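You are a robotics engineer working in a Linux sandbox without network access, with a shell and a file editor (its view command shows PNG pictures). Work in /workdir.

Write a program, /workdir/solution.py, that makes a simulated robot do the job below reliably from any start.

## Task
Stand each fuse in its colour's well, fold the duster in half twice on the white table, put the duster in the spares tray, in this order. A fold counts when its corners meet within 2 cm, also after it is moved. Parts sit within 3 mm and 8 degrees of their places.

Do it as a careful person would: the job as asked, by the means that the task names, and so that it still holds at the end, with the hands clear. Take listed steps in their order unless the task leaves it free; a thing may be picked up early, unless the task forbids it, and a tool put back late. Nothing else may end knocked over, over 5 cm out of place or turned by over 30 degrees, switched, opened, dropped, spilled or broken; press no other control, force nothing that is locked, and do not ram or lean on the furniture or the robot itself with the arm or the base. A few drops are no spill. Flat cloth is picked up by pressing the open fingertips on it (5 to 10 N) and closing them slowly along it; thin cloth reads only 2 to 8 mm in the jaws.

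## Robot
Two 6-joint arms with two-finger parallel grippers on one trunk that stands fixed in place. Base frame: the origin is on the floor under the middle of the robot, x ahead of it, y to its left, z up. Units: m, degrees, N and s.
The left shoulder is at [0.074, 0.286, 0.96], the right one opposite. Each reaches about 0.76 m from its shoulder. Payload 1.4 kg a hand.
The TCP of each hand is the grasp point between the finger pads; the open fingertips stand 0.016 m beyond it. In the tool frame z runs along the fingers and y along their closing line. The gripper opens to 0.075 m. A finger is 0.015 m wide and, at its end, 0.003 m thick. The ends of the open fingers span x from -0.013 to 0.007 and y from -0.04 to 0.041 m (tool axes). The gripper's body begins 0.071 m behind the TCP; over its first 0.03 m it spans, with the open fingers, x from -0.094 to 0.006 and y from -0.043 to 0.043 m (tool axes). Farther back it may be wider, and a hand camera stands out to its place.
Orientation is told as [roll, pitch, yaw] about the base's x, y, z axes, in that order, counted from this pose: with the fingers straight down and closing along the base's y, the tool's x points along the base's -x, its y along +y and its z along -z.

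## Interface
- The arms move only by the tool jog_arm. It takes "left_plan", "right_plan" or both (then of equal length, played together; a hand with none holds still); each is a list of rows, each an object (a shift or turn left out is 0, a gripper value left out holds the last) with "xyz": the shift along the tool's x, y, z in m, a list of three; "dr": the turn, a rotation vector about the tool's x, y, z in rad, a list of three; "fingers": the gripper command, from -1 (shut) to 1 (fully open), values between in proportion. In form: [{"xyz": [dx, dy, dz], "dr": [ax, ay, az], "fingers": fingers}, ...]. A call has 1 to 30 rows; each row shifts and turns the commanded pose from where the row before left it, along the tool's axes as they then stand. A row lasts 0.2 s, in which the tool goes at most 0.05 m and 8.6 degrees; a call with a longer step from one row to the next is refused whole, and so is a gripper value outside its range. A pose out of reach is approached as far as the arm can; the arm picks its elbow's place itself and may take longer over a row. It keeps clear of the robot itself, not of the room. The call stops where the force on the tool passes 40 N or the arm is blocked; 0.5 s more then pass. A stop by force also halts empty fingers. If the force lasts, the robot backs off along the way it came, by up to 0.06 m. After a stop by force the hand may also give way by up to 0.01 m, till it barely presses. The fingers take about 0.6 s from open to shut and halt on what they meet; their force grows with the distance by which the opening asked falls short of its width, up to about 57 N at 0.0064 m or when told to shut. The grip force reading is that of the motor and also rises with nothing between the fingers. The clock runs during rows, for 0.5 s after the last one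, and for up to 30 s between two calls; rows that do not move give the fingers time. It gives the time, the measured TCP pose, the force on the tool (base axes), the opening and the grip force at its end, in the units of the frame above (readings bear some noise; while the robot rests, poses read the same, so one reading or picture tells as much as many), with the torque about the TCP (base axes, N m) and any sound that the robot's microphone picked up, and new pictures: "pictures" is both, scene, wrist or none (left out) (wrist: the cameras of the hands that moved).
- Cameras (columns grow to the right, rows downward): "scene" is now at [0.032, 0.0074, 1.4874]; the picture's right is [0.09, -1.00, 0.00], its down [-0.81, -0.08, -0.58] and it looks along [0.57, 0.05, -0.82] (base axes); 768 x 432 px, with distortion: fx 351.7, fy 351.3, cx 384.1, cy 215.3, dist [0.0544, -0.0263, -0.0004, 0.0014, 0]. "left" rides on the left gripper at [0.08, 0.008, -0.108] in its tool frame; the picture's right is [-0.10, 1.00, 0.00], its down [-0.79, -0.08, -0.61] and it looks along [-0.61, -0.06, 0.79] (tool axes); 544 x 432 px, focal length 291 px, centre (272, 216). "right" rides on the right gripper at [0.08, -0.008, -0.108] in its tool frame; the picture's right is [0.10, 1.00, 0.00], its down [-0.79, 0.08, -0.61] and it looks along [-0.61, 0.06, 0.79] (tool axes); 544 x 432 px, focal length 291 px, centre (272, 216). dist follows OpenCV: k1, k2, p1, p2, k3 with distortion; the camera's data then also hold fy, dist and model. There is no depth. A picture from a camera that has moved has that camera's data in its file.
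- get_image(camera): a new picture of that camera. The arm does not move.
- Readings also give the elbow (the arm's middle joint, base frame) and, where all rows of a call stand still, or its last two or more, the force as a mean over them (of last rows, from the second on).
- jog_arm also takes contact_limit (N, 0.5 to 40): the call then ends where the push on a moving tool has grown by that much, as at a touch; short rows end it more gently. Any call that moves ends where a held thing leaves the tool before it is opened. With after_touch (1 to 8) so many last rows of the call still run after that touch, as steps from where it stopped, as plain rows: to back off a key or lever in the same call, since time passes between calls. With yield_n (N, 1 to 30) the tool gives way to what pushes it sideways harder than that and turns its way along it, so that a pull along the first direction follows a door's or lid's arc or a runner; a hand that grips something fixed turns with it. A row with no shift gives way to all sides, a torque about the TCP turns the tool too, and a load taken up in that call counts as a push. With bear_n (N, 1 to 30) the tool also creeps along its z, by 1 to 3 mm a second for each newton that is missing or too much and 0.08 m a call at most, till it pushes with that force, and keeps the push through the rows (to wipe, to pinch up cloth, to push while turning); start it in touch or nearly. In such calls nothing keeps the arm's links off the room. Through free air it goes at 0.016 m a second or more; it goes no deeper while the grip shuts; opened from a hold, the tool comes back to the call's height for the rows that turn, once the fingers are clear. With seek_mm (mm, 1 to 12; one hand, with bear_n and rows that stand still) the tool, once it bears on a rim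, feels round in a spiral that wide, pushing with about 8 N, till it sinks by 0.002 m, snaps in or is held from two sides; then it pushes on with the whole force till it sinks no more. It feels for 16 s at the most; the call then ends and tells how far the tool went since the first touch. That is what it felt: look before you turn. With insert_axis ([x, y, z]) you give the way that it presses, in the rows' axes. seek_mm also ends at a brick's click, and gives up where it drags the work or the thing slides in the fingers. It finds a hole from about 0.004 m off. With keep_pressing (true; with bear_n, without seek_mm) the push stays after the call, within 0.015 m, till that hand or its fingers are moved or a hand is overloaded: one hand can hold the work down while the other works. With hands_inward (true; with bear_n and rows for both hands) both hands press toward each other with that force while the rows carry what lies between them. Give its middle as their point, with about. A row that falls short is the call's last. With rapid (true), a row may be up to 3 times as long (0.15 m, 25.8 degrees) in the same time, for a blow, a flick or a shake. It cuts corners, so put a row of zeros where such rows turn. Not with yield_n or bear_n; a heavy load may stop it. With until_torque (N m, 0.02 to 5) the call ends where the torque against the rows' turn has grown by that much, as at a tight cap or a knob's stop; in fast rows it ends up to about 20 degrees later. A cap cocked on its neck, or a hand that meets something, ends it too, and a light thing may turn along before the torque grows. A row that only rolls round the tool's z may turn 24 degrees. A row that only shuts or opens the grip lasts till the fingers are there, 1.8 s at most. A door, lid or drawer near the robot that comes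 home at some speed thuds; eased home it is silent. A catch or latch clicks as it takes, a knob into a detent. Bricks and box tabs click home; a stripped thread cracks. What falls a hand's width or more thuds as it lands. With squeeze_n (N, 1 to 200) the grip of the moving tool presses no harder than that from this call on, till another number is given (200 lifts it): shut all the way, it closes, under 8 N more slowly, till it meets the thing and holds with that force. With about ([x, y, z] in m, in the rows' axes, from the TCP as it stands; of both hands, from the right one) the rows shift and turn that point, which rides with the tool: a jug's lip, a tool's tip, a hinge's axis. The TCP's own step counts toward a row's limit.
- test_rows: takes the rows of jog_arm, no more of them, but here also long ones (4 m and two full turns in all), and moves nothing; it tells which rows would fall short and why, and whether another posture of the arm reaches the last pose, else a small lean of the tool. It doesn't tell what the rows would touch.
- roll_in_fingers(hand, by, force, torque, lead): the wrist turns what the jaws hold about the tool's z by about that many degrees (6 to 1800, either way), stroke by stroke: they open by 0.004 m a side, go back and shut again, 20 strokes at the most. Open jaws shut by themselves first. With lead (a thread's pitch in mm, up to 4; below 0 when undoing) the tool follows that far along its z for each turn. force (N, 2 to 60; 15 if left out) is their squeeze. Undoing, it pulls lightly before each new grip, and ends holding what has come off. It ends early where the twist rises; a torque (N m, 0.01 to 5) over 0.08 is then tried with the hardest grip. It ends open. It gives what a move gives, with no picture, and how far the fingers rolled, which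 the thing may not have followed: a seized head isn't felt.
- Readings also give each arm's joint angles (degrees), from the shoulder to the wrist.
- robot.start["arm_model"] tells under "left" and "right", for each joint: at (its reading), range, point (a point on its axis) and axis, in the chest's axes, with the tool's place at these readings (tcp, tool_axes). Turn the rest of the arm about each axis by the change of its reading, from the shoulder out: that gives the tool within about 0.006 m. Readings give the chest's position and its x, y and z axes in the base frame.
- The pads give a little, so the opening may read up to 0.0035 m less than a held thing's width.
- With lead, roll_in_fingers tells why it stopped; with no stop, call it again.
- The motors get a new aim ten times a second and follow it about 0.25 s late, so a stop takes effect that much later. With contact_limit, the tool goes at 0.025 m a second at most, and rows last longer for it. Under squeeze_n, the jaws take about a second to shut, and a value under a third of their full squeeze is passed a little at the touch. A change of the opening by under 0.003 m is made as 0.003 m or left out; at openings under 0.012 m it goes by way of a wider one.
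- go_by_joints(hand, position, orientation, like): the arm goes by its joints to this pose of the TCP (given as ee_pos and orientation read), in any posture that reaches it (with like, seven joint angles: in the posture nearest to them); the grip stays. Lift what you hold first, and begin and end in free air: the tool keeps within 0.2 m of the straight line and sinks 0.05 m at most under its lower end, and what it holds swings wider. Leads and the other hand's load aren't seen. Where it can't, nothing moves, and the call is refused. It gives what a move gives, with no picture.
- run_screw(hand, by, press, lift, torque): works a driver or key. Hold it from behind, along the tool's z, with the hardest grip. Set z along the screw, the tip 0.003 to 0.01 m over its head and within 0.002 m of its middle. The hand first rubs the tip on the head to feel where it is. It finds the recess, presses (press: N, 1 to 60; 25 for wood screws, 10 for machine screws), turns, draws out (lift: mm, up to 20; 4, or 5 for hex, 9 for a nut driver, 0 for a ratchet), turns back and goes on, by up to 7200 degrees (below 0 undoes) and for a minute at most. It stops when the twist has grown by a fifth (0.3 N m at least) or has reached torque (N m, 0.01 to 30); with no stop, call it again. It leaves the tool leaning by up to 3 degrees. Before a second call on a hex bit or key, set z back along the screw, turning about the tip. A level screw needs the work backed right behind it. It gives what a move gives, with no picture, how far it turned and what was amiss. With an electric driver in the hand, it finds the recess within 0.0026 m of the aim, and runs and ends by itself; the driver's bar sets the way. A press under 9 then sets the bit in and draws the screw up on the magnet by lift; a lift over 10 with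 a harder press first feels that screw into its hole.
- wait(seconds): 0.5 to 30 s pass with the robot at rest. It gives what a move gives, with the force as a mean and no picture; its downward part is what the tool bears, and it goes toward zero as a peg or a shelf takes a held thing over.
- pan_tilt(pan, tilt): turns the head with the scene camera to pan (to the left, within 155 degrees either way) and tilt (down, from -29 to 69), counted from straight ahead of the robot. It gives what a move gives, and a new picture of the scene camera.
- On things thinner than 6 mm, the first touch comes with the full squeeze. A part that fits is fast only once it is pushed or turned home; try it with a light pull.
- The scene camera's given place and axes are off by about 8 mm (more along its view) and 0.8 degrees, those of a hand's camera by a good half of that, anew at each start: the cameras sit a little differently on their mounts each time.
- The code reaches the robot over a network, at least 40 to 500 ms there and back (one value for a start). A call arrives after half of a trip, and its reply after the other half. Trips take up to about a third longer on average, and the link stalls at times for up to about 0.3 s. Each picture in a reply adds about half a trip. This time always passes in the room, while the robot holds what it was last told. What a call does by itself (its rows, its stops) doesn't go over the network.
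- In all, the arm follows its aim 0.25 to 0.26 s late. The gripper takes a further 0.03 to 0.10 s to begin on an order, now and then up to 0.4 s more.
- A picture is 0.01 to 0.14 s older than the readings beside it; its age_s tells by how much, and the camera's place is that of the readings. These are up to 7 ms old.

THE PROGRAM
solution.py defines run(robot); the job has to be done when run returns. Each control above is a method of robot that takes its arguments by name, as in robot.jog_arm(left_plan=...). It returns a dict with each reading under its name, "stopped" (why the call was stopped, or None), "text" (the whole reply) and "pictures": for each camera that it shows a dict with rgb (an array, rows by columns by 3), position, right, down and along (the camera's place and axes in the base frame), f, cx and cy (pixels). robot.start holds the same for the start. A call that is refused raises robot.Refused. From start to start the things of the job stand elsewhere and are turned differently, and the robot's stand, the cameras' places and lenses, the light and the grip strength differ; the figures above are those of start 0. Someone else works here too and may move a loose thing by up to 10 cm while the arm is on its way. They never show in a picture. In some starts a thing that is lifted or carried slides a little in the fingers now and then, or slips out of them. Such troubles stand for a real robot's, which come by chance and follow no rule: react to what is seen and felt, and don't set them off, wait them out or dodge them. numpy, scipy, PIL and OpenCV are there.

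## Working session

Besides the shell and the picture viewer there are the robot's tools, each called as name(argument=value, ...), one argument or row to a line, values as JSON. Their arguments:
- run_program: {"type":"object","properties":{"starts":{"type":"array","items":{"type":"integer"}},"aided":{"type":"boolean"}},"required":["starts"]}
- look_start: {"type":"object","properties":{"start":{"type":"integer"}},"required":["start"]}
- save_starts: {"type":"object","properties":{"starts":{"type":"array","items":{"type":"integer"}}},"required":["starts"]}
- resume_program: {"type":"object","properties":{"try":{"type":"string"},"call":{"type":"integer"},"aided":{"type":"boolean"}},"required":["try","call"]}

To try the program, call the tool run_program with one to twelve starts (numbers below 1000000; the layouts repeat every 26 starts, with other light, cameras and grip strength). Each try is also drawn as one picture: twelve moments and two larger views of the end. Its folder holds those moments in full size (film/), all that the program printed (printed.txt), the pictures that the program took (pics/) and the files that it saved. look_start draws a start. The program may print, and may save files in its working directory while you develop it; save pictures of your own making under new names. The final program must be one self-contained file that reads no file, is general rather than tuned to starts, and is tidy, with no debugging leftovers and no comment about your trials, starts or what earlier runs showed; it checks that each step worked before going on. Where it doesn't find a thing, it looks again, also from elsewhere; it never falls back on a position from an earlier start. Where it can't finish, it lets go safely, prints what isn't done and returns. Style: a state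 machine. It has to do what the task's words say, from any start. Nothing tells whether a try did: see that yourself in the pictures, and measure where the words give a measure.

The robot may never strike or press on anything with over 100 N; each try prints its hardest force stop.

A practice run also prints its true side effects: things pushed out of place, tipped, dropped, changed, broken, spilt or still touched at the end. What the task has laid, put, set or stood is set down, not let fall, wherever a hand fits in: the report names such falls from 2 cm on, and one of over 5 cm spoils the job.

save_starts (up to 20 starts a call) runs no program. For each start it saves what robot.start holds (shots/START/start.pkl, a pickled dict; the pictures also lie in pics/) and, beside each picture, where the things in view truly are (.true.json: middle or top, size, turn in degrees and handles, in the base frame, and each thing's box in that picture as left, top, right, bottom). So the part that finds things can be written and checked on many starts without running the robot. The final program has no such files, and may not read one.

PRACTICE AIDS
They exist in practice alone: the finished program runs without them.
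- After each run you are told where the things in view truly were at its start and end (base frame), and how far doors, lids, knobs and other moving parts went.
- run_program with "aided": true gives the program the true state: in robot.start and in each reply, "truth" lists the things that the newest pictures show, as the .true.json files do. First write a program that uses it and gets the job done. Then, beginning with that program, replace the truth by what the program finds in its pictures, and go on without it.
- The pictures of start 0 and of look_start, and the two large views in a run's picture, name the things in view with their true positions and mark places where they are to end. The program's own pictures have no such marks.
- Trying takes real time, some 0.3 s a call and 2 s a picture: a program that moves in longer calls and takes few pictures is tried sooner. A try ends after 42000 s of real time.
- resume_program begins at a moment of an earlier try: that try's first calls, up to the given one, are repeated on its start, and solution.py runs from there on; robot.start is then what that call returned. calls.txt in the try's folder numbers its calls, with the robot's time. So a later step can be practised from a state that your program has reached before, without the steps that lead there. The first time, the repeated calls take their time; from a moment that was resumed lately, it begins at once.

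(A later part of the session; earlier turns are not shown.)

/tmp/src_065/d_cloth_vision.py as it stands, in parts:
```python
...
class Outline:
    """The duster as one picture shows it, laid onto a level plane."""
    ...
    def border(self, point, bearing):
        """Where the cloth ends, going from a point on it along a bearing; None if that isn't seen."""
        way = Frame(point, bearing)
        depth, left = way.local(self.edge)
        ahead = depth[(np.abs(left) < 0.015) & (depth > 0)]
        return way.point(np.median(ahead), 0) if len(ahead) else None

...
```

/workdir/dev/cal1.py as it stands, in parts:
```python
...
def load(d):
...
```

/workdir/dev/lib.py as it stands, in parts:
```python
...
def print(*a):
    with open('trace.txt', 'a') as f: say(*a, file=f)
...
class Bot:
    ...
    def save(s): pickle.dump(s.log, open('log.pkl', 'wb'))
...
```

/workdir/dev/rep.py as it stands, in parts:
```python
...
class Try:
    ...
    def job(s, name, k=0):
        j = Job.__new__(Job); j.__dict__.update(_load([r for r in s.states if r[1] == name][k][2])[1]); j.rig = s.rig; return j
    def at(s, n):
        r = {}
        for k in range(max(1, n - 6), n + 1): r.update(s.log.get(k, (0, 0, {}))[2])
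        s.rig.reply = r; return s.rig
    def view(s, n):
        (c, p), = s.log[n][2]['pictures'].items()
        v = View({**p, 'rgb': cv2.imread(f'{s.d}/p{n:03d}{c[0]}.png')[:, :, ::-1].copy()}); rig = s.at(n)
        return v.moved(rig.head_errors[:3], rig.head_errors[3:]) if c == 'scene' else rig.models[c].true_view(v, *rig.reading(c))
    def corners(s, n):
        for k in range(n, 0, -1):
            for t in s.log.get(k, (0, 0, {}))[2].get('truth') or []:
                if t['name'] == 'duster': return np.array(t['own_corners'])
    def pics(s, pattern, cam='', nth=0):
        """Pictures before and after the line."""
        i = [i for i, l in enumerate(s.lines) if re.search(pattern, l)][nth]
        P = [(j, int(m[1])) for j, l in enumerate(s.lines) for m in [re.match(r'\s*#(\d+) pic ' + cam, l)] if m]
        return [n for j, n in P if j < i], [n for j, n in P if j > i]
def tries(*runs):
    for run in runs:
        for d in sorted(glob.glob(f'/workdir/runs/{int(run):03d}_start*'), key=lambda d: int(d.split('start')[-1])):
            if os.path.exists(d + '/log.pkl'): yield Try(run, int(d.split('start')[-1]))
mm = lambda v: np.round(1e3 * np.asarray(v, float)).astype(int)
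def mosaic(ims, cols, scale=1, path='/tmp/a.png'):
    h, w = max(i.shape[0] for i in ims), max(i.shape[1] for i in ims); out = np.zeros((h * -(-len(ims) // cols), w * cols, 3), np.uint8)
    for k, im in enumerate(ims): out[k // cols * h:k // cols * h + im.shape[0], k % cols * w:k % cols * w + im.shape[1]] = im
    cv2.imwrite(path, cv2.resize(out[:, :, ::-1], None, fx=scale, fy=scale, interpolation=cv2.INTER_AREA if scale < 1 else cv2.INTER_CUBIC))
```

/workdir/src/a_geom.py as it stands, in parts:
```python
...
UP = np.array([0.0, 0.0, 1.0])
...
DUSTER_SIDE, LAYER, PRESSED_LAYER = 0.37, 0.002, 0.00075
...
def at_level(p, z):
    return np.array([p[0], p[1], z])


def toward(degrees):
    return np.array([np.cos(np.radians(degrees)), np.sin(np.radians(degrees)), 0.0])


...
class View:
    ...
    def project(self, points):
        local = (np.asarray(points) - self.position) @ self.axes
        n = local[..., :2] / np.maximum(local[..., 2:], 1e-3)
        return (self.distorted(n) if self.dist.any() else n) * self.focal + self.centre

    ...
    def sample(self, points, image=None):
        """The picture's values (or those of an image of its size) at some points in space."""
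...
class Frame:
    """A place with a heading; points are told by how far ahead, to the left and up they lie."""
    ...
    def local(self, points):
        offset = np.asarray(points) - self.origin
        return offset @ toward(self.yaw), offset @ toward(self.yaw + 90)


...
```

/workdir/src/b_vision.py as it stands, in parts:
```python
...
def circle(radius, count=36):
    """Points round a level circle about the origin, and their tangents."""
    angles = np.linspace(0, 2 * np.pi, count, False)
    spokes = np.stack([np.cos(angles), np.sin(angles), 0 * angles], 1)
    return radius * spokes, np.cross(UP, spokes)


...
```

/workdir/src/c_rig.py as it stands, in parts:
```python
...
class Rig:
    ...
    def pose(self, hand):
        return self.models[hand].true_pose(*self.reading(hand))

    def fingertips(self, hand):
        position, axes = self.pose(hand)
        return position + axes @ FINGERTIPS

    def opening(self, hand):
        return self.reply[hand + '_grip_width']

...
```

View /tmp/a.png

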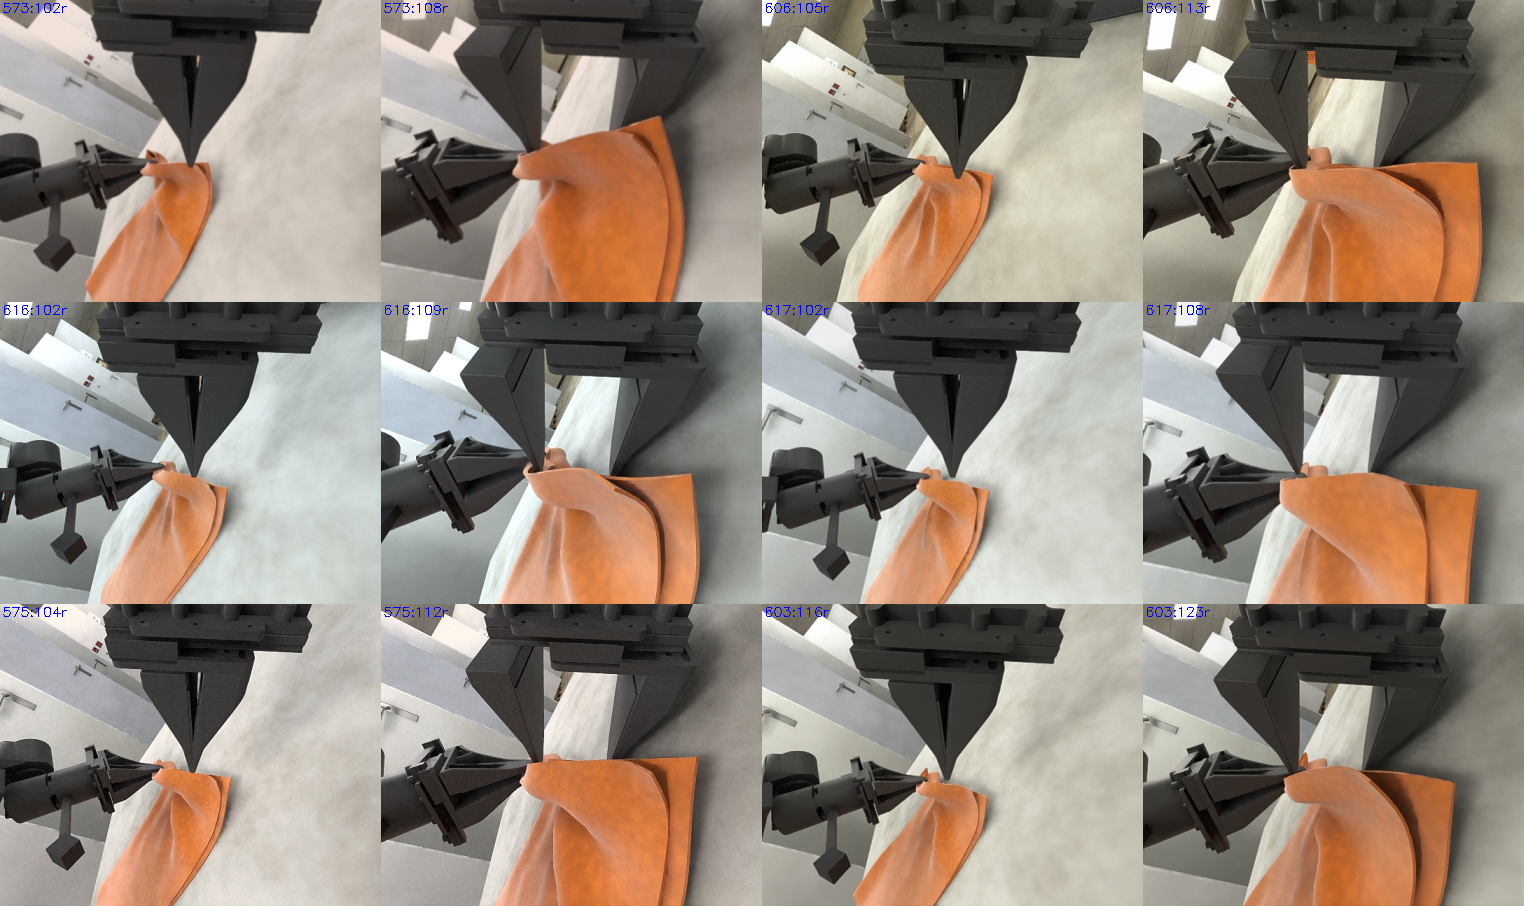

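```bash
cd /workdir && cat dev/f6.py; grep -n "" runs/067_start617/trace.txt | sed -n '/place_strip/,/fold_over/p' | cut -c1-200
```

```text
"""fold 2: shift at the raise, grip, landing and result"""
exec(open('/workdir/dev/rep.py').read())
M=np.array([toward(15),toward(105),UP])
f=lambda v: '('+' '.join(map(str,np.atleast_1d(mm(v))))+')'
for T in tries(*sys.argv[1:]):
    if 'landed' not in T.trace: continue
    try:
        S={r[1]:int(r[0]) for r in T.states[::-1]}
        a=T.pics('corner right','right',-1)
        n0=T.pics('t=.* raise_end','right')[1][0]; n1=T.pics('t=.* take_corners','right')[1][0]
        shift=M@(T.corners(n1)[2]-T.corners(n0)[2]); m=re.search(r'   end .* (0\.\d+)$',T.trace,re.M)
        nl=T.pics('landed','right')[0][-1]; ne=T.pics('landed','scene')[1][0]; ns=T.pics('t=.* fold_over','scene')[1][0]
        c=T.corners(nl); rig=T.at(nl); rel=M@((c[1]+c[2])/2-rig.fingertips('right')); tip=M@(rig.fingertips('right')-(c[0]+c[3])/2)
        e=T.corners(ne); sv=re.findall(r'^survey \[.*\] (\S+) size (\S+) (\S+)',T.trace[T.trace.index('landed'):],re.M)[0]
        R=np.array([toward(float(sv[0])),toward(float(sv[0])+90),UP])
        print(T.start,'shift',f(shift[:2]),'seen',m and mm(float(m[1])),'jaw',round(1e3*rig.opening('right'),1),'inset',f([np.hypot(rel[0],rel[2]),rel[1]]),'tip',f(tip[:2]),'slid',f((M@(e[3]-c[3]))[:2]),'fin',f((R@(e[1]+e[2]-e[0]-e[3])/2)[:2]),'spread',round(1e3*max(np.linalg.norm(a-b) for a in e for b in e)),'z',f(e[:,2].max()-.74),'yaw',round(float(sv[0])),'size',f([float(x) for x in sv[1:]]))
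    except Exception as ex: print(T.start,repr(ex))
97:#80 t=146 place_strip
98:  #82 pic left
99:  corner left ([318.7 374.4 743.8], [-9 -7 0], 0, 0.9144)
100:  #83 pic right
101:  corner right ([306.4 -2.5 738.6], [-9 -12 0], 0, 0.8653)
102:   arrive {left: [-0.1035 -1.2473 -2.2778], right: [-1.3877 -0.3116 -2.2255]} ([0.1 -0.1 -0.1], [-0 -0 -0.4])
103:TRUTH [[307 367 5] [312 0 10] [301 0 1] [307 367 1]] top 15 | 0-3 [0 0 4] 1-2 [11 -3 9] 2-3 [-101 -353 0] spread 367
104:   pressed {left: ([-4.1 -2 -2.7], 4.5), right: ([-2.4 -0.4 0.1], 5.3)}
105:TRUTH [[283 434 3] [391 83 11] [382 79 1] [283 434 1]] top 15 | 0-3 [0 0 2] 1-2 [10 2 10] 2-3 [4 -369 0] spread 369
106:TRUTH [[280 431 5] [386 81 11] [378 77 1] [280 432 1]] top 15 | 0-3 [0 -1 4] 1-2 [9 2 10] 2-3 [3 -368 0] spread 368
107:#90 t=167 raise_end
108:  #93 pic left
109:  corner left ([564.9 133.4 747.8], [6 7 0], 0, 0.9666)
110:  #94 pic right
111:  corner right ([382 84 740.6], [-3 4 0], 0, 0.838)
112:   arrive {left: [-0.0434 0.3982 -2.8324]} ([-0.2 0.1 0.1])
113:   pressed {left: ([-6.6 2.7 -3.4], 12.5)}
114:   pressed {left: ([-6.6 2.6 -3.4], 11.6)}
115:TRUTH [[290 420 4] [409 69 9] [397 63 1] [289 422 1]] top 23 | 0-3 [0 -2 3] 1-2 [13 3 8] 2-3 [11 -375 0] spread 375
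116:   closed {left: (4.9, 12, [1 -10 1])}
117:TRUTH [[290 420 4] [415 81 30] [406 69 19] [289 422 1]] top 56 | 0-3 [0 -2 3] 1-2 [12 9 11] 2-3 [22 -371 18] spread 372
118:#100 t=186 take_corners
119:  #101 pic right
120:  corner right None
121:  #102 pic right
122:   end [0.4015 0.0809 0.7366] seen-true [29 14 -20] 0.018
123:   arrive {right: [1.5856 0.1794 2.9411]} ([-0.3 0.4 0.1])
124:   pressed {right: ([1.2 -1 -0.4], 2.2)}
125:TRUTH [[290 420 4] [415 81 30] [406 70 19] [289 422 1]] top 56 | 0-3 [0 -2 3] 1-2 [12 8 11] 2-3 [22 -370 18] spread 371
126:  #108 pic right
127:   slid [9 -7 0] seen-true [21 9 -20] true-tip [-91 -40 22]
128:TRUTH [[290 420 4] [393 98 45] [399 72 29] [289 422 1]] top 56 | 0-3 [0 -2 3] 1-2 [1 27 16] 2-3 [16 -367 28] spread 368
129:  #110 pic right
130:   slid [7 -2 3] seen-true [13 36 -30] true-tip [-32 -38 30]
131:TRUTH [[290 420 4] [413 94 49] [408 73 25] [289 422 1]] top 50 | 0-3 [0 -2 3] 1-2 [10 19 24] 2-3 [25 -368 24] spread 370
132:TRUTH [[290 420 4] [413 97 50] [408 73 25] [289 422 1]] top 52 | 0-3 [0 -2 3] 1-2 [11 22 25] 2-3 [25 -368 24] spread 370
133:  #113 pic right
134:  #114 pic scene
135:   closed {right: (2.1, 0)}  rel tips [[-11 -20 41] [-22 -42 16]]
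136:#114 t=199 fold_over
```

```bash
cd /workdir && cat > dev/f10.py <<'E'
"""right corners through the raise and the scoop"""
import sys,glob,re
for run in sys.argv[1:]:
  for d in sorted(glob.glob(f'/workdir/runs/{int(run):03d}_start*')):
    try: t=open(d+'/trace.txt').read()
    except: continue
    for m in re.finditer(r'raise_end\n(.*?)take_corners\n(.*?)t=\d+ (\w+)',t,re.S):
        pre=t[:m.start()]
        def g(s):
            r=re.findall(r'TRUTH \[\[.*?\] \[(.*?)\] \[(.*?)\] .*?top (\d+).*?1-2 \[(.*?)\]',s)
            return [f"z {a.split()[2]:>2}/{b.split()[2]:>2} d({c})" for a,b,top,c in r]
        a=g(pre)[-1:]; b=g(m[1])[-1:]; c=g(m[2])
        j=re.findall(r'closed \{right: \((\S+),',m[2]); jl=re.findall(r'closed \{left: \((\S+),',m[1])
        sp=re.findall(r'spread (\d+)',t[m.end():].split('survey_duster')[0])
        print(d.split('start')[-1],'before',*a,'| L',*jl,'raised',*b,'| in',*c[1:2],'| end',*c[-1:],j,m[3],sp[-1:])
E
python dev/f10.py 64 65 66 67
```

```text
442 before z 13/ 1 d(7 6 12) | L 6.2 raised z 12/ 1 d(6 8 11) | in z 10/ 1 d(5 8 9) | end z 29/31 d(6 6 -2) ['2.6'] fold_over ['16']
444 before z 13/ 1 d(7 6 12) | L 4.4 raised z 10/ 1 d(7 7 9) | in z 35/ 1 d(9 -5 34) | end z 34/11 d(9 -32 23) ['2.6'] fold_over ['28']
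449 before z 11/ 1 d(8 1 10) | L 6.4 raised z 13/ 3 d(9 5 10) | in z 13/ 3 d(9 5 10) | end z 36/36 d(7 3 0) ['2.6'] fold_over ['28']
451 before z 10/ 1 d(7 7 9) | L 4.5 raised z 12/ 1 d(8 9 11) | in z 25/23 d(10 8 2) | end z 28/30 d(7 5 -2) ['2.5'] fold_over ['24']
452 before z 11/ 1 d(3 3 10) | L 7 raised z  6/ 1 d(7 3 5) | in z 33/20 d(14 -9 13) | end z 32/34 d(6 0 -2) ['2.6'] fold_over ['32']
455 before z  8/ 1 d(2 7 7) | L 7.3 raised z 11/ 1 d(4 7 10) | in z 11/ 1 d(4 7 10) | end z 30/30 d(4 4 0) ['2.6'] fold_over ['6']
458 before z 11/ 1 d(1 12 10) | L 6.8 raised z 12/ 3 d(3 13 9) | in z 13/ 1 d(3 13 12) | end z 32/34 d(5 5 -2) ['2.4'] fold_over ['15']
459 before z 12/ 1 d(6 8 11) | L 6.2 raised z 12/ 1 d(5 9 11) | in z 12/ 1 d(5 9 11) | end z 31/33 d(5 5 -2) ['2.5'] fold_over ['6']
462 before z 11/ 7 d(6 5 4) | L 6.9 raised z  8/ 2 d(5 6 6) | in z  5/ 1 d(5 6 4) | end z 39/40 d(2 1 -1) ['2.5'] fold_over ['51']
464 before z 10/ 1 d(5 8 9) | L 7 raised z 10/ 1 d(5 7 9) | in z 32/25 d(9 10 7) | end z 29/30 d(4 5 -1) ['2.4'] fold_over ['10']
477 before z 10/ 1 d(4 6 9) | L 6.7 raised z 19/12 d(5 9 7) | in z 19/12 d(5 9 7) | end z 32/33 d(5 6 -1) ['2.6'] fold_over ['35']
491 before z 14/ 1 d(1 4 13) | L 6.4 raised z 20/ 9 d(7 7 11) | in z 34/26 d(11 9 8) | end z 36/37 d(7 3 -1) ['2.4'] fold_over ['151']
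492 before z 11/ 1 d(3 7 10) | L 6.7 raised z  9/ 1 d(5 8 8) | in z 27/18 d(11 -8 9) | end z 31/27 d(7 -11 4) ['2.4'] fold_over ['25']
493 before z 10/ 1 d(2 8 9) | L 6.2 raised z 11/ 3 d(4 7 8) | in z 11/ 3 d(4 8 8) | end z 34/35 d(5 4 -1) ['2.5'] fold_over ['49']
523 before z 11/ 1 d(-7 1 10) | L 6.6 raised z 10/ 1 d(-1 4 9) | in z 33/30 d(1 -2 3) | end z 33/30 d(1 -2 3) ['2.3'] fold_over ['22']
547 before z 10/ 1 d(1 9 9) | L 6.2 raised z 12/ 2 d(1 10 10) | in z 28/27 d(5 5 1) | end z 33/33 d(1 6 0) ['2.5'] fold_over ['38']
549 before z 11/ 1 d(7 6 10) | L 8.6 raised z 19/ 9 d(12 8 10) | in z 20/10 d(11 10 10) | end z 27/30 d(12 3 -3) ['2.5'] fold_over ['19']
550 before z 11/ 1 d(10 0 10) | L 4.8 raised z  6/ 1 d(9 1 5) | in z 13/ 1 d(5 2 12) | end z 19/ 1 d(4 5 18) ['0'] drop_step ['366']
550 before z  9/ 1 d(4 -2 8) | L 6.4 raised z  5/ 1 d(6 -1 4) | in z 28/ 9 d(75 124 19) | end z 28/ 9 d(74 123 19) ['1.9'] drop_step ['360']
551 before z 11/ 1 d(-2 10 10) | L 7.1 raised z 12/ 1 d(1 8 11) | in z 32/31 d(2 6 1) | end z 32/31 d(2 6 1) ['2.5'] fold_over ['21']
552 before z 10/ 1 d(-1 8 9) | L 4.8 raised z 10/ 1 d(1 8 9) | in z 29/29 d(1 6 0) | end z 29/29 d(1 6 0) ['2.6'] fold_over ['22']
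554 before z 12/ 1 d(7 -1 11) | L 3.8 raised z  8/ 1 d(-5 -3 7) | in z 17/ 1 d(-14 -1 16) | end z 37/18 d(3 -12 19) ['2.5'] fold_over ['27']
558 before z 11/ 1 d(8 1 10) | L 4.3 raised z  6/ 1 d(8 1 5) | in z  6/ 1 d(8 1 5) | end z 31/18 d(11 -12 13) ['2.5'] fold_over ['23']
560 before z 12/ 1 d(6 7 11) | L 6.7 raised z 10/ 1 d(5 8 9) | in z 32/32 d(5 5 0) | end z 32/32 d(5 5 0) ['2.6'] fold_over ['31']
564 before z 11/ 1 d(5 9 10) | L 4.8 raised z  9/ 1 d(5 7 8) | in z  9/ 1 d(5 7 8) | end z 31/32 d(7 1 -1) ['2.6'] fold_over ['42']
565 before z 11/ 1 d(0 11 10) | L 6.9 raised z 11/ 1 d(0 9 10) | in z 24/25 d(4 4 -1) | end z 29/30 d(0 8 -1) ['2.4'] fold_over ['20']
573 before z 12/ 1 d(7 3 11) | L 4.2 raised z 33/28 d(0 10 5) | in z 33/28 d(0 10 5) | end z 25/31 d(3 52 -6) ['3.4'] fold_over ['54']
575 before z 12/ 1 d(5 6 11) | L 5.1 raised z 27/18 d(4 12 9) | in z 28/19 d(4 11 9) | end z 43/23 d(10 11 20) ['1.9'] drop_step ['374']
575 before z  9/ 1 d(-2 7 8) | L 3.8 raised z 27/25 d(-3 8 2) | in z 26/24 d(-3 8 2) | end z 23/22 d(-3 5 1) ['2.7'] fold_over ['18']
576 before z 10/ 1 d(3 6 9) | L 6.1 raised z  8/ 1 d(3 5 7) | in z 25/18 d(11 -13 7) | end z 36/34 d(8 -10 2) ['2.5'] fold_over ['10']
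578 before z 12/ 1 d(6 6 11) | L 7.2 raised z 18/ 8 d(7 7 10) | in z 18/ 8 d(7 7 10) | end z 31/33 d(6 4 -2) ['2.7'] fold_over ['19']
583 before z 13/ 1 d(6 8 12) | L 4.8 raised z  9/ 1 d(7 5 8) | in z 10/ 1 d(7 6 9) | end z 33/35 d(6 0 -2) ['2.4'] fold_over ['14']
586 before z 15/ 1 d(7 1 14) | L 8.4 raised z 17/ 5 d(-5 3 12) | in z 14/ 2 d(-4 3 12) | end z 35/32 d(1 1 3) ['2.4'] fold_over ['18']
603 before z 10/ 1 d(7 1 9) | L 6.5 raised z 26/17 d(12 6 9) | in z 43/32 d(14 13 11) | end z 18/25 d(2 34 -7) ['3.1'] fold_over ['29']
606 before z 13/ 1 d(5 7 12) | L 6.1 raised z 28/18 d(3 13 10) | in z 34/26 d(3 16 8) | end z 18/25 d(-1 74 -7) ['2.6'] fold_over ['61']
607 before z 12/ 1 d(5 7 11) | L 7.2 raised z  8/ 1 d(4 5 7) | in z 25/18 d(10 -8 7) | end z 32/31 d(8 -9 1) ['2.5'] fold_over ['17']
610 before z 13/ 1 d(5 8 12) | L 6.9 raised z 26/19 d(5 10 7) | in z 26/17 d(5 10 9) | end z 32/23 d(11 13 9) ['1.7'] drop_step ['370']
610 before z  8/ 1 d(1 6 7) | L 6.9 raised z  7/ 1 d(4 5 6) | in z 33/33 d(6 -3 0) | end z 33/33 d(6 -3 0) ['2.6'] fold_over ['10']
616 before z 10/ 1 d(11 1 9) | L 8.7 raised z 32/21 d(9 11 11) | in z 40/29 d(9 15 11) | end z 14/25 d(4 71 -11) ['2.3'] fold_over ['91']
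617 before z 11/ 1 d(9 2 10) | L 4.9 raised z 30/19 d(12 9 11) | in z 45/29 d(1 27 16) | end z 50/25 d(11 22 25) ['2.1'] fold_over ['89']
```

```bash
cd /workdir && cat > dev/f11.py <<'E'
"""fold 2: where does the lateral error come from"""
exec(open('/workdir/dev/rep.py').read())
f=lambda v: '('+' '.join(f'{x:3d}' for x in np.atleast_1d(mm(v)))+')'
for T in tries(*sys.argv[1:]):
    if 'landed' not in T.trace: continue
    try:
        m=re.search(r'   stack \[(.*?)\] (\S+)',T.trace); o=np.array(m[1].split(),float); yaw=float(m[2]); M=np.array([toward(yaw),toward(yaw+90),UP])
        ns=T.pics('   stack','scene')[0][-1]; nl=T.pics('landed','right')[0][-1]; ne=T.pics('landed','scene')[1][0]; nn=T.pics('   stack','right')[1][0]
        cs,cn,cl,ce=T.corners(ns),T.corners(nn),T.corners(nl),T.corners(ne); rig=T.at(nl); tips=rig.fingertips('right')
        if rig.opening('right')<0.0023 or rig.opening('right')>0.0030: continue
        low=lambda c:(c[0]+c[3])/2; top=lambda c:(c[1]+c[2])/2
        print(T.start,'yaw %2.0f'%yaw,'true-seen',f((M@(low(cs)-o))[:2]),'0-3',f((M@(cs[0]-cs[3]))[:2]),'moved',f((M@(low(cn)-low(cs)))[:2]),f((M@(low(cl)-low(cn)))[:2]),'tip-seen',f((M@(tips-o))[:2]),'top-tip',f(M@(top(cl)-tips)),'top-low',f(M@(top(cl)-low(cl))),'fin',f((M@(top(ce)-low(ce)))[:2]),'1-2',f((M@(ce[1]-ce[2]))[:2]))
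    except Exception as ex: print(T.start,repr(ex))
E
python dev/f11.py 64 65 66 67
```

```text
442 yaw 11 true-seen (  9 -16) 0-3 ( -4   5) moved (  0   0) (  0   0) tip-seen ( 34 -35) top-tip (-15  11  29) top-low (  9  -9  42) fin (  0  13) 1-2 (  2  -1)
444 yaw 13 true-seen ( 11 -12) 0-3 ( -1   3) moved (  1   0) ( -1  -1) tip-seen ( 34 -33) top-tip (-11 -11  35) top-low ( 12 -32  43) fin ( -1   0) 1-2 ( -2  15)
449 yaw 14 true-seen ( 16 -15) 0-3 (-11  -3) moved (  2   2) ( -1   0) tip-seen ( 42 -32) top-tip (-19  16  27) top-low (  6  -4  49) fin (-11  22) 1-2 (  1   6)
451 yaw 12 true-seen (  9  -5) 0-3 (  0   1) moved (  1   1) (  1   1) tip-seen ( 35 -33) top-tip (-10  11  25) top-low ( 13 -18  37) fin ( -7  21) 1-2 (  4   2)
452 yaw 11 true-seen (  2  -3) 0-3 ( -7  -3) moved (  2   1) (  1   1) tip-seen ( 31 -34) top-tip (-26   6  26) top-low (  0 -28  44) fin ( -8 -27) 1-2 (  4   0)
455 yaw 13 true-seen (  1 -10) 0-3 (  3   2) moved (  0   0) (  0   0) tip-seen ( 31 -31) top-tip (-26   5  28) top-low (  4 -17  45) fin ( -2   2) 1-2 (  2  -2)
458 yaw 14 true-seen ( 20  -3) 0-3 ( 22  10) moved (  1   2) ( -4   0) tip-seen ( 40 -32) top-tip (-20  15  28) top-low (  3 -16  47) fin ( -6   4) 1-2 (  1  -3)
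459 yaw 12 true-seen (  1 -10) 0-3 (  0   3) moved (  1   1) (  0   0) tip-seen ( 29 -33) top-tip (-18   8  24) top-low ( 10 -16  41) fin ( -1   0) 1-2 (  3   0)
462 yaw  8 true-seen (  2   0) 0-3 ( -8   1) moved (  1   0) ( -1   0) tip-seen ( 37 -33) top-tip (-37  -7  19) top-low ( -3 -39  34) fin (-26 -41) 1-2 (  4  -4)
464 yaw 12 true-seen (  6  -9) 0-3 ( -4   1) moved (  2   2) (  0   0) tip-seen ( 33 -34) top-tip (-19  13  27) top-low (  5 -14  45) fin ( -5  -6) 1-2 (  2  -4)
477 yaw  9 true-seen (  4 -14) 0-3 ( -7   7) moved (  1   0) (  0   0) tip-seen ( 25 -31) top-tip (-13  18  36) top-low (  8   1  33) fin ( -4  28) 1-2 (  0   3)
491 yaw 14 true-seen ( 28   1) 0-3 ( 65  -3) moved (  0  -1) (  0   0) tip-seen ( 38 -98) top-tip (-28  20  36) top-low (-18 -78 131) fin (-36 -33) 1-2 ( 10   8)
492 yaw  9 true-seen (  2 -12) 0-3 (  2   5) moved (  0   1) (  0   0) tip-seen ( 27 -29) top-tip (-17  -4  32) top-low (  8 -22  45) fin ( -4   6) 1-2 (  2   6)
493 yaw 11 true-seen (  6  -2) 0-3 (  0   4) moved (  1   1) ( -1   3) tip-seen ( 34 -29) top-tip (-18  19  28) top-low ( 10 -12  46) fin (-10  20) 1-2 ( -5   0)
523 yaw 16 true-seen (  3  -1) 0-3 (-17  -2) moved (  0   0) (  0   0) tip-seen ( 32 -27) top-tip (-28   6  24) top-low (  1 -21  45) fin ( -4  -7) 1-2 (-11  -5)
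547 yaw 12 true-seen ( -7 -17) 0-3 (  0   3) moved (  0  -1) ( -1  -1) tip-seen ( 26 -33) top-tip (-24   4  16) top-low ( 10 -10  28) fin ( -2  17) 1-2 ( -1  -4)
549 yaw 16 true-seen (-11  -7) 0-3 ( -6   3) moved (  0   0) (  0   0) tip-seen ( 29 -34) top-tip (-27  16  16) top-low ( 12 -11  26) fin (  9  -2) 1-2 (  6  -2)
551 yaw 13 true-seen ( -2 -10) 0-3 (  4   6) moved (  3   1) (  0   0) tip-seen ( 26 -34) top-tip (-23   6  26) top-low (  2 -19  45) fin ( -6  -6) 1-2 ( -1  -9)
552 yaw 11 true-seen ( -5  -8) 0-3 ( -1   4) moved (  1   0) (  0   0) tip-seen ( 35 -34) top-tip (-27  10  19) top-low ( 12 -16  44) fin (  3  -1) 1-2 (  0  -8)
554 yaw  9 true-seen (  3  -7) 0-3 (-18  -7) moved (  1   0) ( -7  -9) tip-seen ( 41 -35) top-tip (-30  -7  23) top-low ( 14 -26  49) fin (-15  -1) 1-2 ( -7  12)
558 yaw 15 true-seen ( 24 -14) 0-3 (-12  -4) moved (  0   0) (  0   3) tip-seen ( 41 -33) top-tip ( -8  -9  26) top-low ( 10 -31  50) fin (-10   5) 1-2 (  1   9)
560 yaw 10 true-seen ( 19 -25) 0-3 ( 19   1) moved (  0  -3) ( -4   6) tip-seen ( 35 -34) top-tip (-17   6  30) top-low (  2  -5  35) fin ( -4  12) 1-2 (  1  -2)
564 yaw  8 true-seen (  4 -21) 0-3 ( -6   1) moved (  2   1) (  0   0) tip-seen ( 25 -32) top-tip (-14  -7  26) top-low (  5 -19  39) fin ( -6   2) 1-2 (  4   4)
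565 yaw 13 true-seen (-21  -4) 0-3 (  2   7) moved (  0   0) (  0   0) tip-seen ( 27 -32) top-tip (-36   4  28) top-low ( 12 -24  44) fin (  1 -13) 1-2 ( -1  -7)
575 yaw 18 true-seen ( -3   2) 0-3 ( -1   4) moved (  1   1) (  0   0) tip-seen ( 40 -39) top-tip (-20  25  14) top-low ( 22 -16  36) fin ( 14  -1) 1-2 ( -6  -8)
576 yaw  8 true-seen (  6 -19) 0-3 ( 12  11) moved (  0  -1) ( -1   1) tip-seen ( 41 -39) top-tip (-27   1  20) top-low (  9 -19  39) fin (  4   1) 1-2 (  0   6)
578 yaw 11 true-seen (  1 -11) 0-3 (  3   5) moved ( -1  -4) (  0   0) tip-seen ( 34 -42) top-tip (-22  -3  17) top-low ( 13 -29  40) fin (  5 -14) 1-2 (  2  -3)
583 yaw  8 true-seen (  3  -5) 0-3 ( -6   6) moved (  1  -4) (  0   0) tip-seen ( 42 -37) top-tip (-23  13  21) top-low ( 15 -15  31) fin ( 10   0) 1-2 (  4  -2)
586 yaw 13 true-seen (  8 -12) 0-3 ( -3  -5) moved (  0   0) (  0   0) tip-seen ( 40 -41) top-tip (-25   5  24) top-low (  7 -24  47) fin (-13  -1) 1-2 ( -6  -2)
603 yaw 12 true-seen ( 11 -14) 0-3 (-15  -6) moved (  1   0) ( -1   0) tip-seen ( 34 -30) top-tip ( -5  -2  22) top-low ( 19 -18  39) fin ( -7 -12) 1-2 ( 15 -22)
606 yaw 14 true-seen ( -1  -6) 0-3 (  8   1) moved (  1   0) (  0   0) tip-seen ( 40 -29) top-tip (-16   7   0) top-low ( 24 -17  17) fin ( 23 -11) 1-2 ( 19 -58)
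607 yaw 10 true-seen (  7 -15) 0-3 (  8   9) moved (  0  -1) (  0   0) tip-seen ( 34 -32) top-tip (-14   1  25) top-low ( 13 -15  32) fin ( -5  13) 1-2 (  3   0)
610 yaw 13 true-seen ( 16  -8) 0-3 (  8   1) moved (  2   1) ( -2  -2) tip-seen ( 42 -28) top-tip (-19  -2  29) top-low (  7 -22  42) fin (  1   8) 1-2 ( -1  -1)
```

```bash
cd /workdir && cat > /tmp/v.py <<'E'
exec(open('/workdir/dev/rep.py').read())
ims=[]
for run,s in ((66,547),(66,554),(66,558),(66,565),(67,575),(67,578)):
    T=Try(run,s)
    ns=[T.pics('t=.* fold_over','scene')[0][-1],T.pics('   stack','scene')[0][-1],T.pics('landed','scene')[0][-1]]
    for n in ns:
        v=T.view(n); rig=T.at(n); p=v.project(rig.fingertips('right')); x,y=np.round(p).astype(int)
        im=cv2.resize(v.rgb[y-40:y+40,x-45:x+45],None,fx=3,fy=3,interpolation=cv2.INTER_CUBIC)
        for q,c in [(rig.fingertips('right'),(0,255,0))]+[(k,(0,0,255)) for k in T.corners(n)]:
            u=(v.project(q)-[x-45,y-40]+0.5)*3; cv2.circle(im,tuple(np.round(u).astype(int)),2,c,-1)
        ims.append(im)
mosaic(ims,6)
E
grep -n "def " src/a_geom.py | head -60; python /tmp/v.py
```

```text
50:def unit(v):
55:def flat(v):
59:def gap(a, b):
64:def at_level(p, z):
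68:def toward(degrees):
72:def heading(v):
76:def wrapped(degrees, period=360):
80:def turn(vector):
84:def turn_between(start, end):
89:def axes_of(roll, pitch, yaw):
93:def tool(yaw, lean=0.0, bearing=None):
99:def stance(yaw, lean, tilt):
104:def sidelong(bearing, slope, roll):
110:def tips_at(point, axes):
115:def posture(hand, position, axes):
139:def reachable(hand, position, axes, elbow=38):
150:def balanced(rgb):
162:    def __init__(self, picture):
171:    def moved(self, shift, rotation, pivot=None):
178:    def distorted(self, n):
186:    def project(self, points):
191:    def rays(self, pixels):
197:    def on_level(self, pixels, z):
201:    def shows(self, points, margin=0):
205:    def sample(self, points, image=None):
217:    def __init__(self, middle, half, cell):
222:    def point(self, cells):
226:    def cells(self, points):
233:    def __init__(self, origin, yaw):
236:    def point(self, depth, left, height=0.0):
239:    def local(self, points):
247:    def __init__(self, origin, yaw, order):
251:    def point(self, depth, left, height=0.0):
254:    def well(self, colour):
257:    def over_table(self, point, margin=0.0):
261:    def ground(self, point):
265:    def clearance(self, points):
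```

View /tmp/a.png

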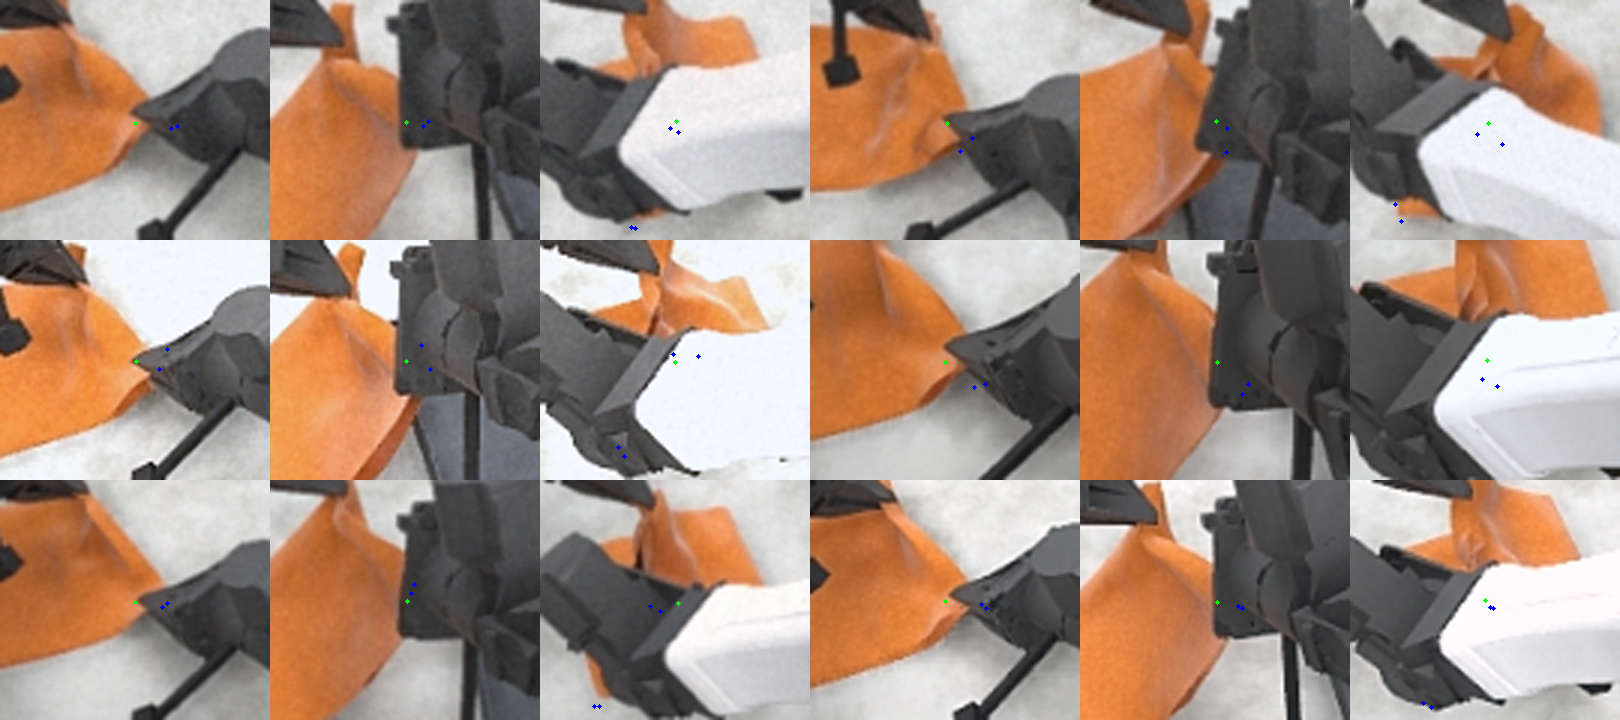

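```bash
cd /workdir && python dev/at.py 66 '^   near ' -2,1,2 6 0.5 - 547 560 565 551 549 552
```

```text
(648, 1632, 3)
```

View /tmp/a.png

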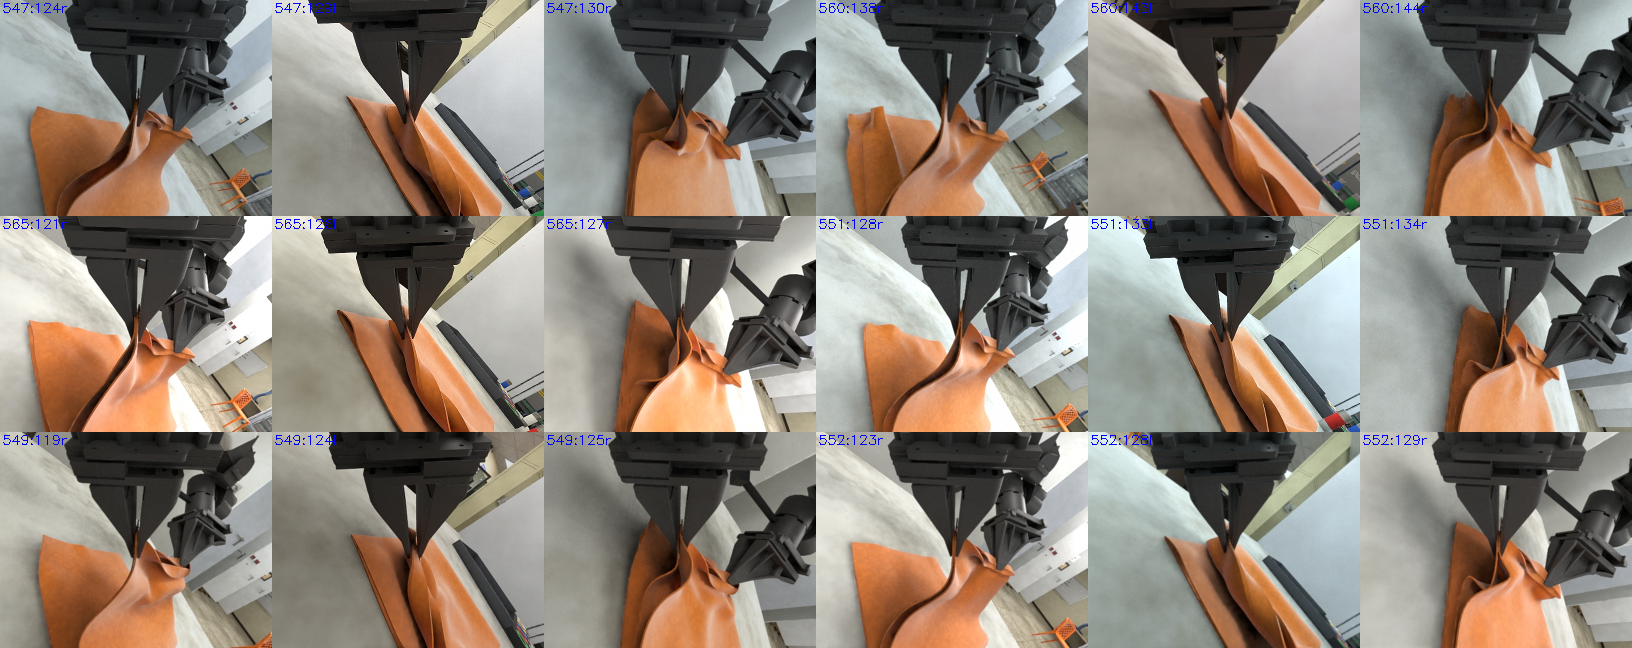

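```bash
cd /workdir && cat > dev/f12.py <<'E'
"""fold 2: predictors of the result"""
exec(open('/workdir/dev/rep.py').read())
rows=[]
for T in tries(*sys.argv[1:]):
    if 'landed' not in T.trace: continue
    try:
        m=re.search(r'   stack \[(.*?)\] (\S+)',T.trace); o=np.array(m[1].split(),float); yaw=float(m[2]); F=Frame(o,yaw)
        ns=T.pics('   stack','scene')[0][-1]; nl=T.pics('landed','right')[0][-1]; ne=T.pics('landed','scene')[1][0]; nn=T.pics('   stack','right')[1][0]
        cs,cn,cl,ce=T.corners(ns),T.corners(nn),T.corners(nl),T.corners(ne); rig=T.at(nl); tips=rig.fingertips('right')
        if rig.opening('right')<0.0023 or rig.opening('right')>0.0030 or np.linalg.norm(ce[1]-ce[2])>0.02 or np.linalg.norm(ce[0]-ce[3])>0.025: continue
        low=lambda c:(c[0]+c[3])/2; top=lambda c:(c[1]+c[2])/2
        felt=T.job('fold_over').felt['right']; v=T.view(nn); rig=T.at(nn)
        point=at_level(F.point(0.04,-0.04),felt+2*LAYER); O=Outline(v,point,0.12,0.001)
        near=O.border(point,yaw+180); nd=F.local(near)[0]
        left=O.border(at_level(F.point(nd+0.025,-0.04),felt+2*LAYER),yaw+90); ll=F.local(left)[1]
        # cloth between the jaws
        t,ax=rig.fingertips('right'),rig.pose('right')[1]
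        z=np.arange(0,0.07,0.0005); y=np.arange(-0.012,0.012,0.0005)
        P=t+(-z[:,None,None])*ax[:,2]+y[None,:,None]*ax[:,1]
        rgb=v.rgb.astype(np.float32); w=v.sample(P,((rgb[...,0]>1.5*rgb[...,2])&(rgb[...,0]>45)).astype(np.float32)).max(1)
        ext=z[np.nonzero(w>0.5)[0].max()]
        fin=np.array(F.local(top(ce)))-F.local(low(ce)); tp=np.array(F.local(tips)); lw=np.array(F.local(low(cn)))
        inset=ax.T@(top(cn)-t)
        r=[int(T.run),T.start,*mm([fin[0],fin[1],tp[0]-nd,tp[1],tp[1]-ll,tp[0]-lw[0],tp[1]-lw[1],ext,inset[0],inset[2]])]; rows.append(r)
    except Exception as ex: print(T.start,repr(ex))
R=np.array(rows); np.save('/tmp/f12.npy',R)
print('run start find finl | tipd-near tipl-scene tipl-wrist | true d l | ext insx insz'); print(R)
E
python dev/f12.py 63 64 65 66 67
```

```text
run start find finl | tipd-near tipl-scene tipl-wrist | true d l | ext insx insz
[[ 63 391   1  -2  40 -33 -38  35 -25  46  -7 -42]
 [ 63 394  -8  10  39 -33 -30  27  -9  50 -10 -41]
 [ 63 399 -10  -1  39 -33 -41  26 -32  44 -19 -27]
 [ 63 402  -1   7  39 -33 -39  19 -20  46  -7 -24]
 [ 63 408   1   8  39 -33 -39  24 -20  41  -7 -32]
 [ 63 419   2   0  41 -31 -35  42 -22  44  -4 -37]
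 [ 63 421  -8  12  39 -34 -37  23 -29  36  -8 -29]
 [ 63 424  -3   4  42 -33 -37  33 -23  45  -8 -39]
 [ 63 427  -7  -3  40 -33 -33  34 -20  40 -19 -40]
 [ 63 430  -6   0  37 -34 -35  12 -12  46  -3 -30]
 [ 63 435   5  -3  38 -35 -32  49 -29  39  -2 -49]
 [ 64 442   0  13  40 -35 -31  24 -20  38 -15 -32]
 [ 64 449 -11  22  44 -32 -25  25 -20  47 -19 -34]
 [ 64 451  -7  21  42 -33 -39  24 -29  44 -16 -28]
 [ 64 452  -8 -27  41 -34 -37  26 -33  44  -7 -38]
 [ 64 455  -2   2  41 -31 -28  31 -22  40  -5 -39]
 [ 64 458  -6   4  43 -32 -29  19 -31  48 -17 -34]
 [ 64 459  -1   0  40 -33 -38  27 -24  44 -11 -30]
 [ 64 462 -26 -41  45 -33 -36  33 -33  28   8 -41]
 [ 64 464  -5  -6  40 -34 -31  24 -27  41 -16 -33]
 [ 65 477  -4  28  40 -31 -34  20 -18  44 -23 -36]
 [ 65 492  -4   6  43 -29 -25  25 -18  35  -3 -34]
 [ 65 493 -10  20  42 -29 -31  26 -28  50 -21 -33]
 [ 65 523  -4  -7  42 -27 -40  29 -27  48  -4 -39]
 [ 66 547  -2  17  40 -33 -39  33 -15  36  -3 -31]
 [ 66 549   9  -2  40 -34 -44  39 -27  38 -11 -33]
 [ 66 551  -6  -6  40 -34 -35  25 -25  43  -6 -36]
 [ 66 552   3  -1  41 -34 -34  39 -26  36  -6 -35]
 [ 66 554 -15  -1  46 -35 -35  37 -28  48   7 -38]
 [ 66 558 -10   5  45 -33 -35  17 -19  42   3 -23]
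 [ 66 560  -4  12  41 -34 -26  16  -6  49 -12 -35]
 [ 66 564  -6   2  40 -32 -37  19 -13  40   1 -29]
 [ 66 565   1 -13  41 -32 -39  48 -28  38   1 -48]
 [ 67 575  14  -1  43 -39 -48  42 -41  30 -23 -27]
 [ 67 576   4   1  47 -39 -36  35 -19  38   1 -34]
 [ 67 578   5 -14  41 -42 -48  34 -26  42   4 -28]
 [ 67 583  10   0  45 -37 -43  38 -28  43 -12 -33]
 [ 67 586 -13  -1  47 -41 -44  32 -29  52  -6 -36]
 [ 67 607  -5  13  44 -32 -35  26 -16  34  -4 -28]
 [ 67 610   1   8  47 -28 -29  23 -21  42  -3 -33]]
```

```bash
cd /workdir && cat > /tmp/r.py <<'E'
import numpy as np
R=np.load('/tmp/f12.npy').astype(float); R=R[(R[:,3]>-25)]
N=dict(zip('run start fd fl tn ts tw td tl ext ix iz'.split(),R.T))
D=np.array([N['run']==r for r in np.unique(N['run'])],float).T
def fit(y,*xs):
    A=np.c_[tuple(N[x] for x in xs)+(D,)]; c=np.linalg.lstsq(A,N[y],rcond=None)[0]; r=N[y]-A@c
    print(y,xs,np.round(c[:len(xs)],2),'sd',round(np.sqrt(r@r/(len(r)-A.shape[1])),1))
fit('fd');fit('fd','ext');fit('fd','tn','ext');fit('fd','td','iz');fit('fd','td','ext')
fit('fl');fit('fl','ts');fit('fl','tw');fit('fl','tl');fit('fl','tl','ix');fit('fl','tw','ix');fit('fl','ix','iz');fit('fl','tw','ext'); fit('fl','tl','ix','iz','td')
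E
python /tmp/r.py
```

```text
fd () [] sd 6.2
fd ('ext',) [-0.62] sd 5.4
fd ('tn', 'ext') [-1.06 -0.48] sd 5.2
fd ('td', 'iz') [0.47 0.3 ] sd 5.4
fd ('td', 'ext') [ 0.26 -0.5 ] sd 5.0
fl () [] sd 9.2
fl ('ts',) [0.71] sd 9.2
fl ('tw',) [0.54] sd 8.9
fl ('tl',) [0.55] sd 8.5
fl ('tl', 'ix') [ 0.68 -0.59] sd 7.6
fl ('tw', 'ix') [ 0.62 -0.5 ] sd 8.3
fl ('ix', 'iz') [-0.38  0.46] sd 8.5
fl ('tw', 'ext') [0.54 0.01] sd 9.1
fl ('tl', 'ix', 'iz', 'td') [ 0.68 -0.54  0.42  0.06] sd 7.5
```

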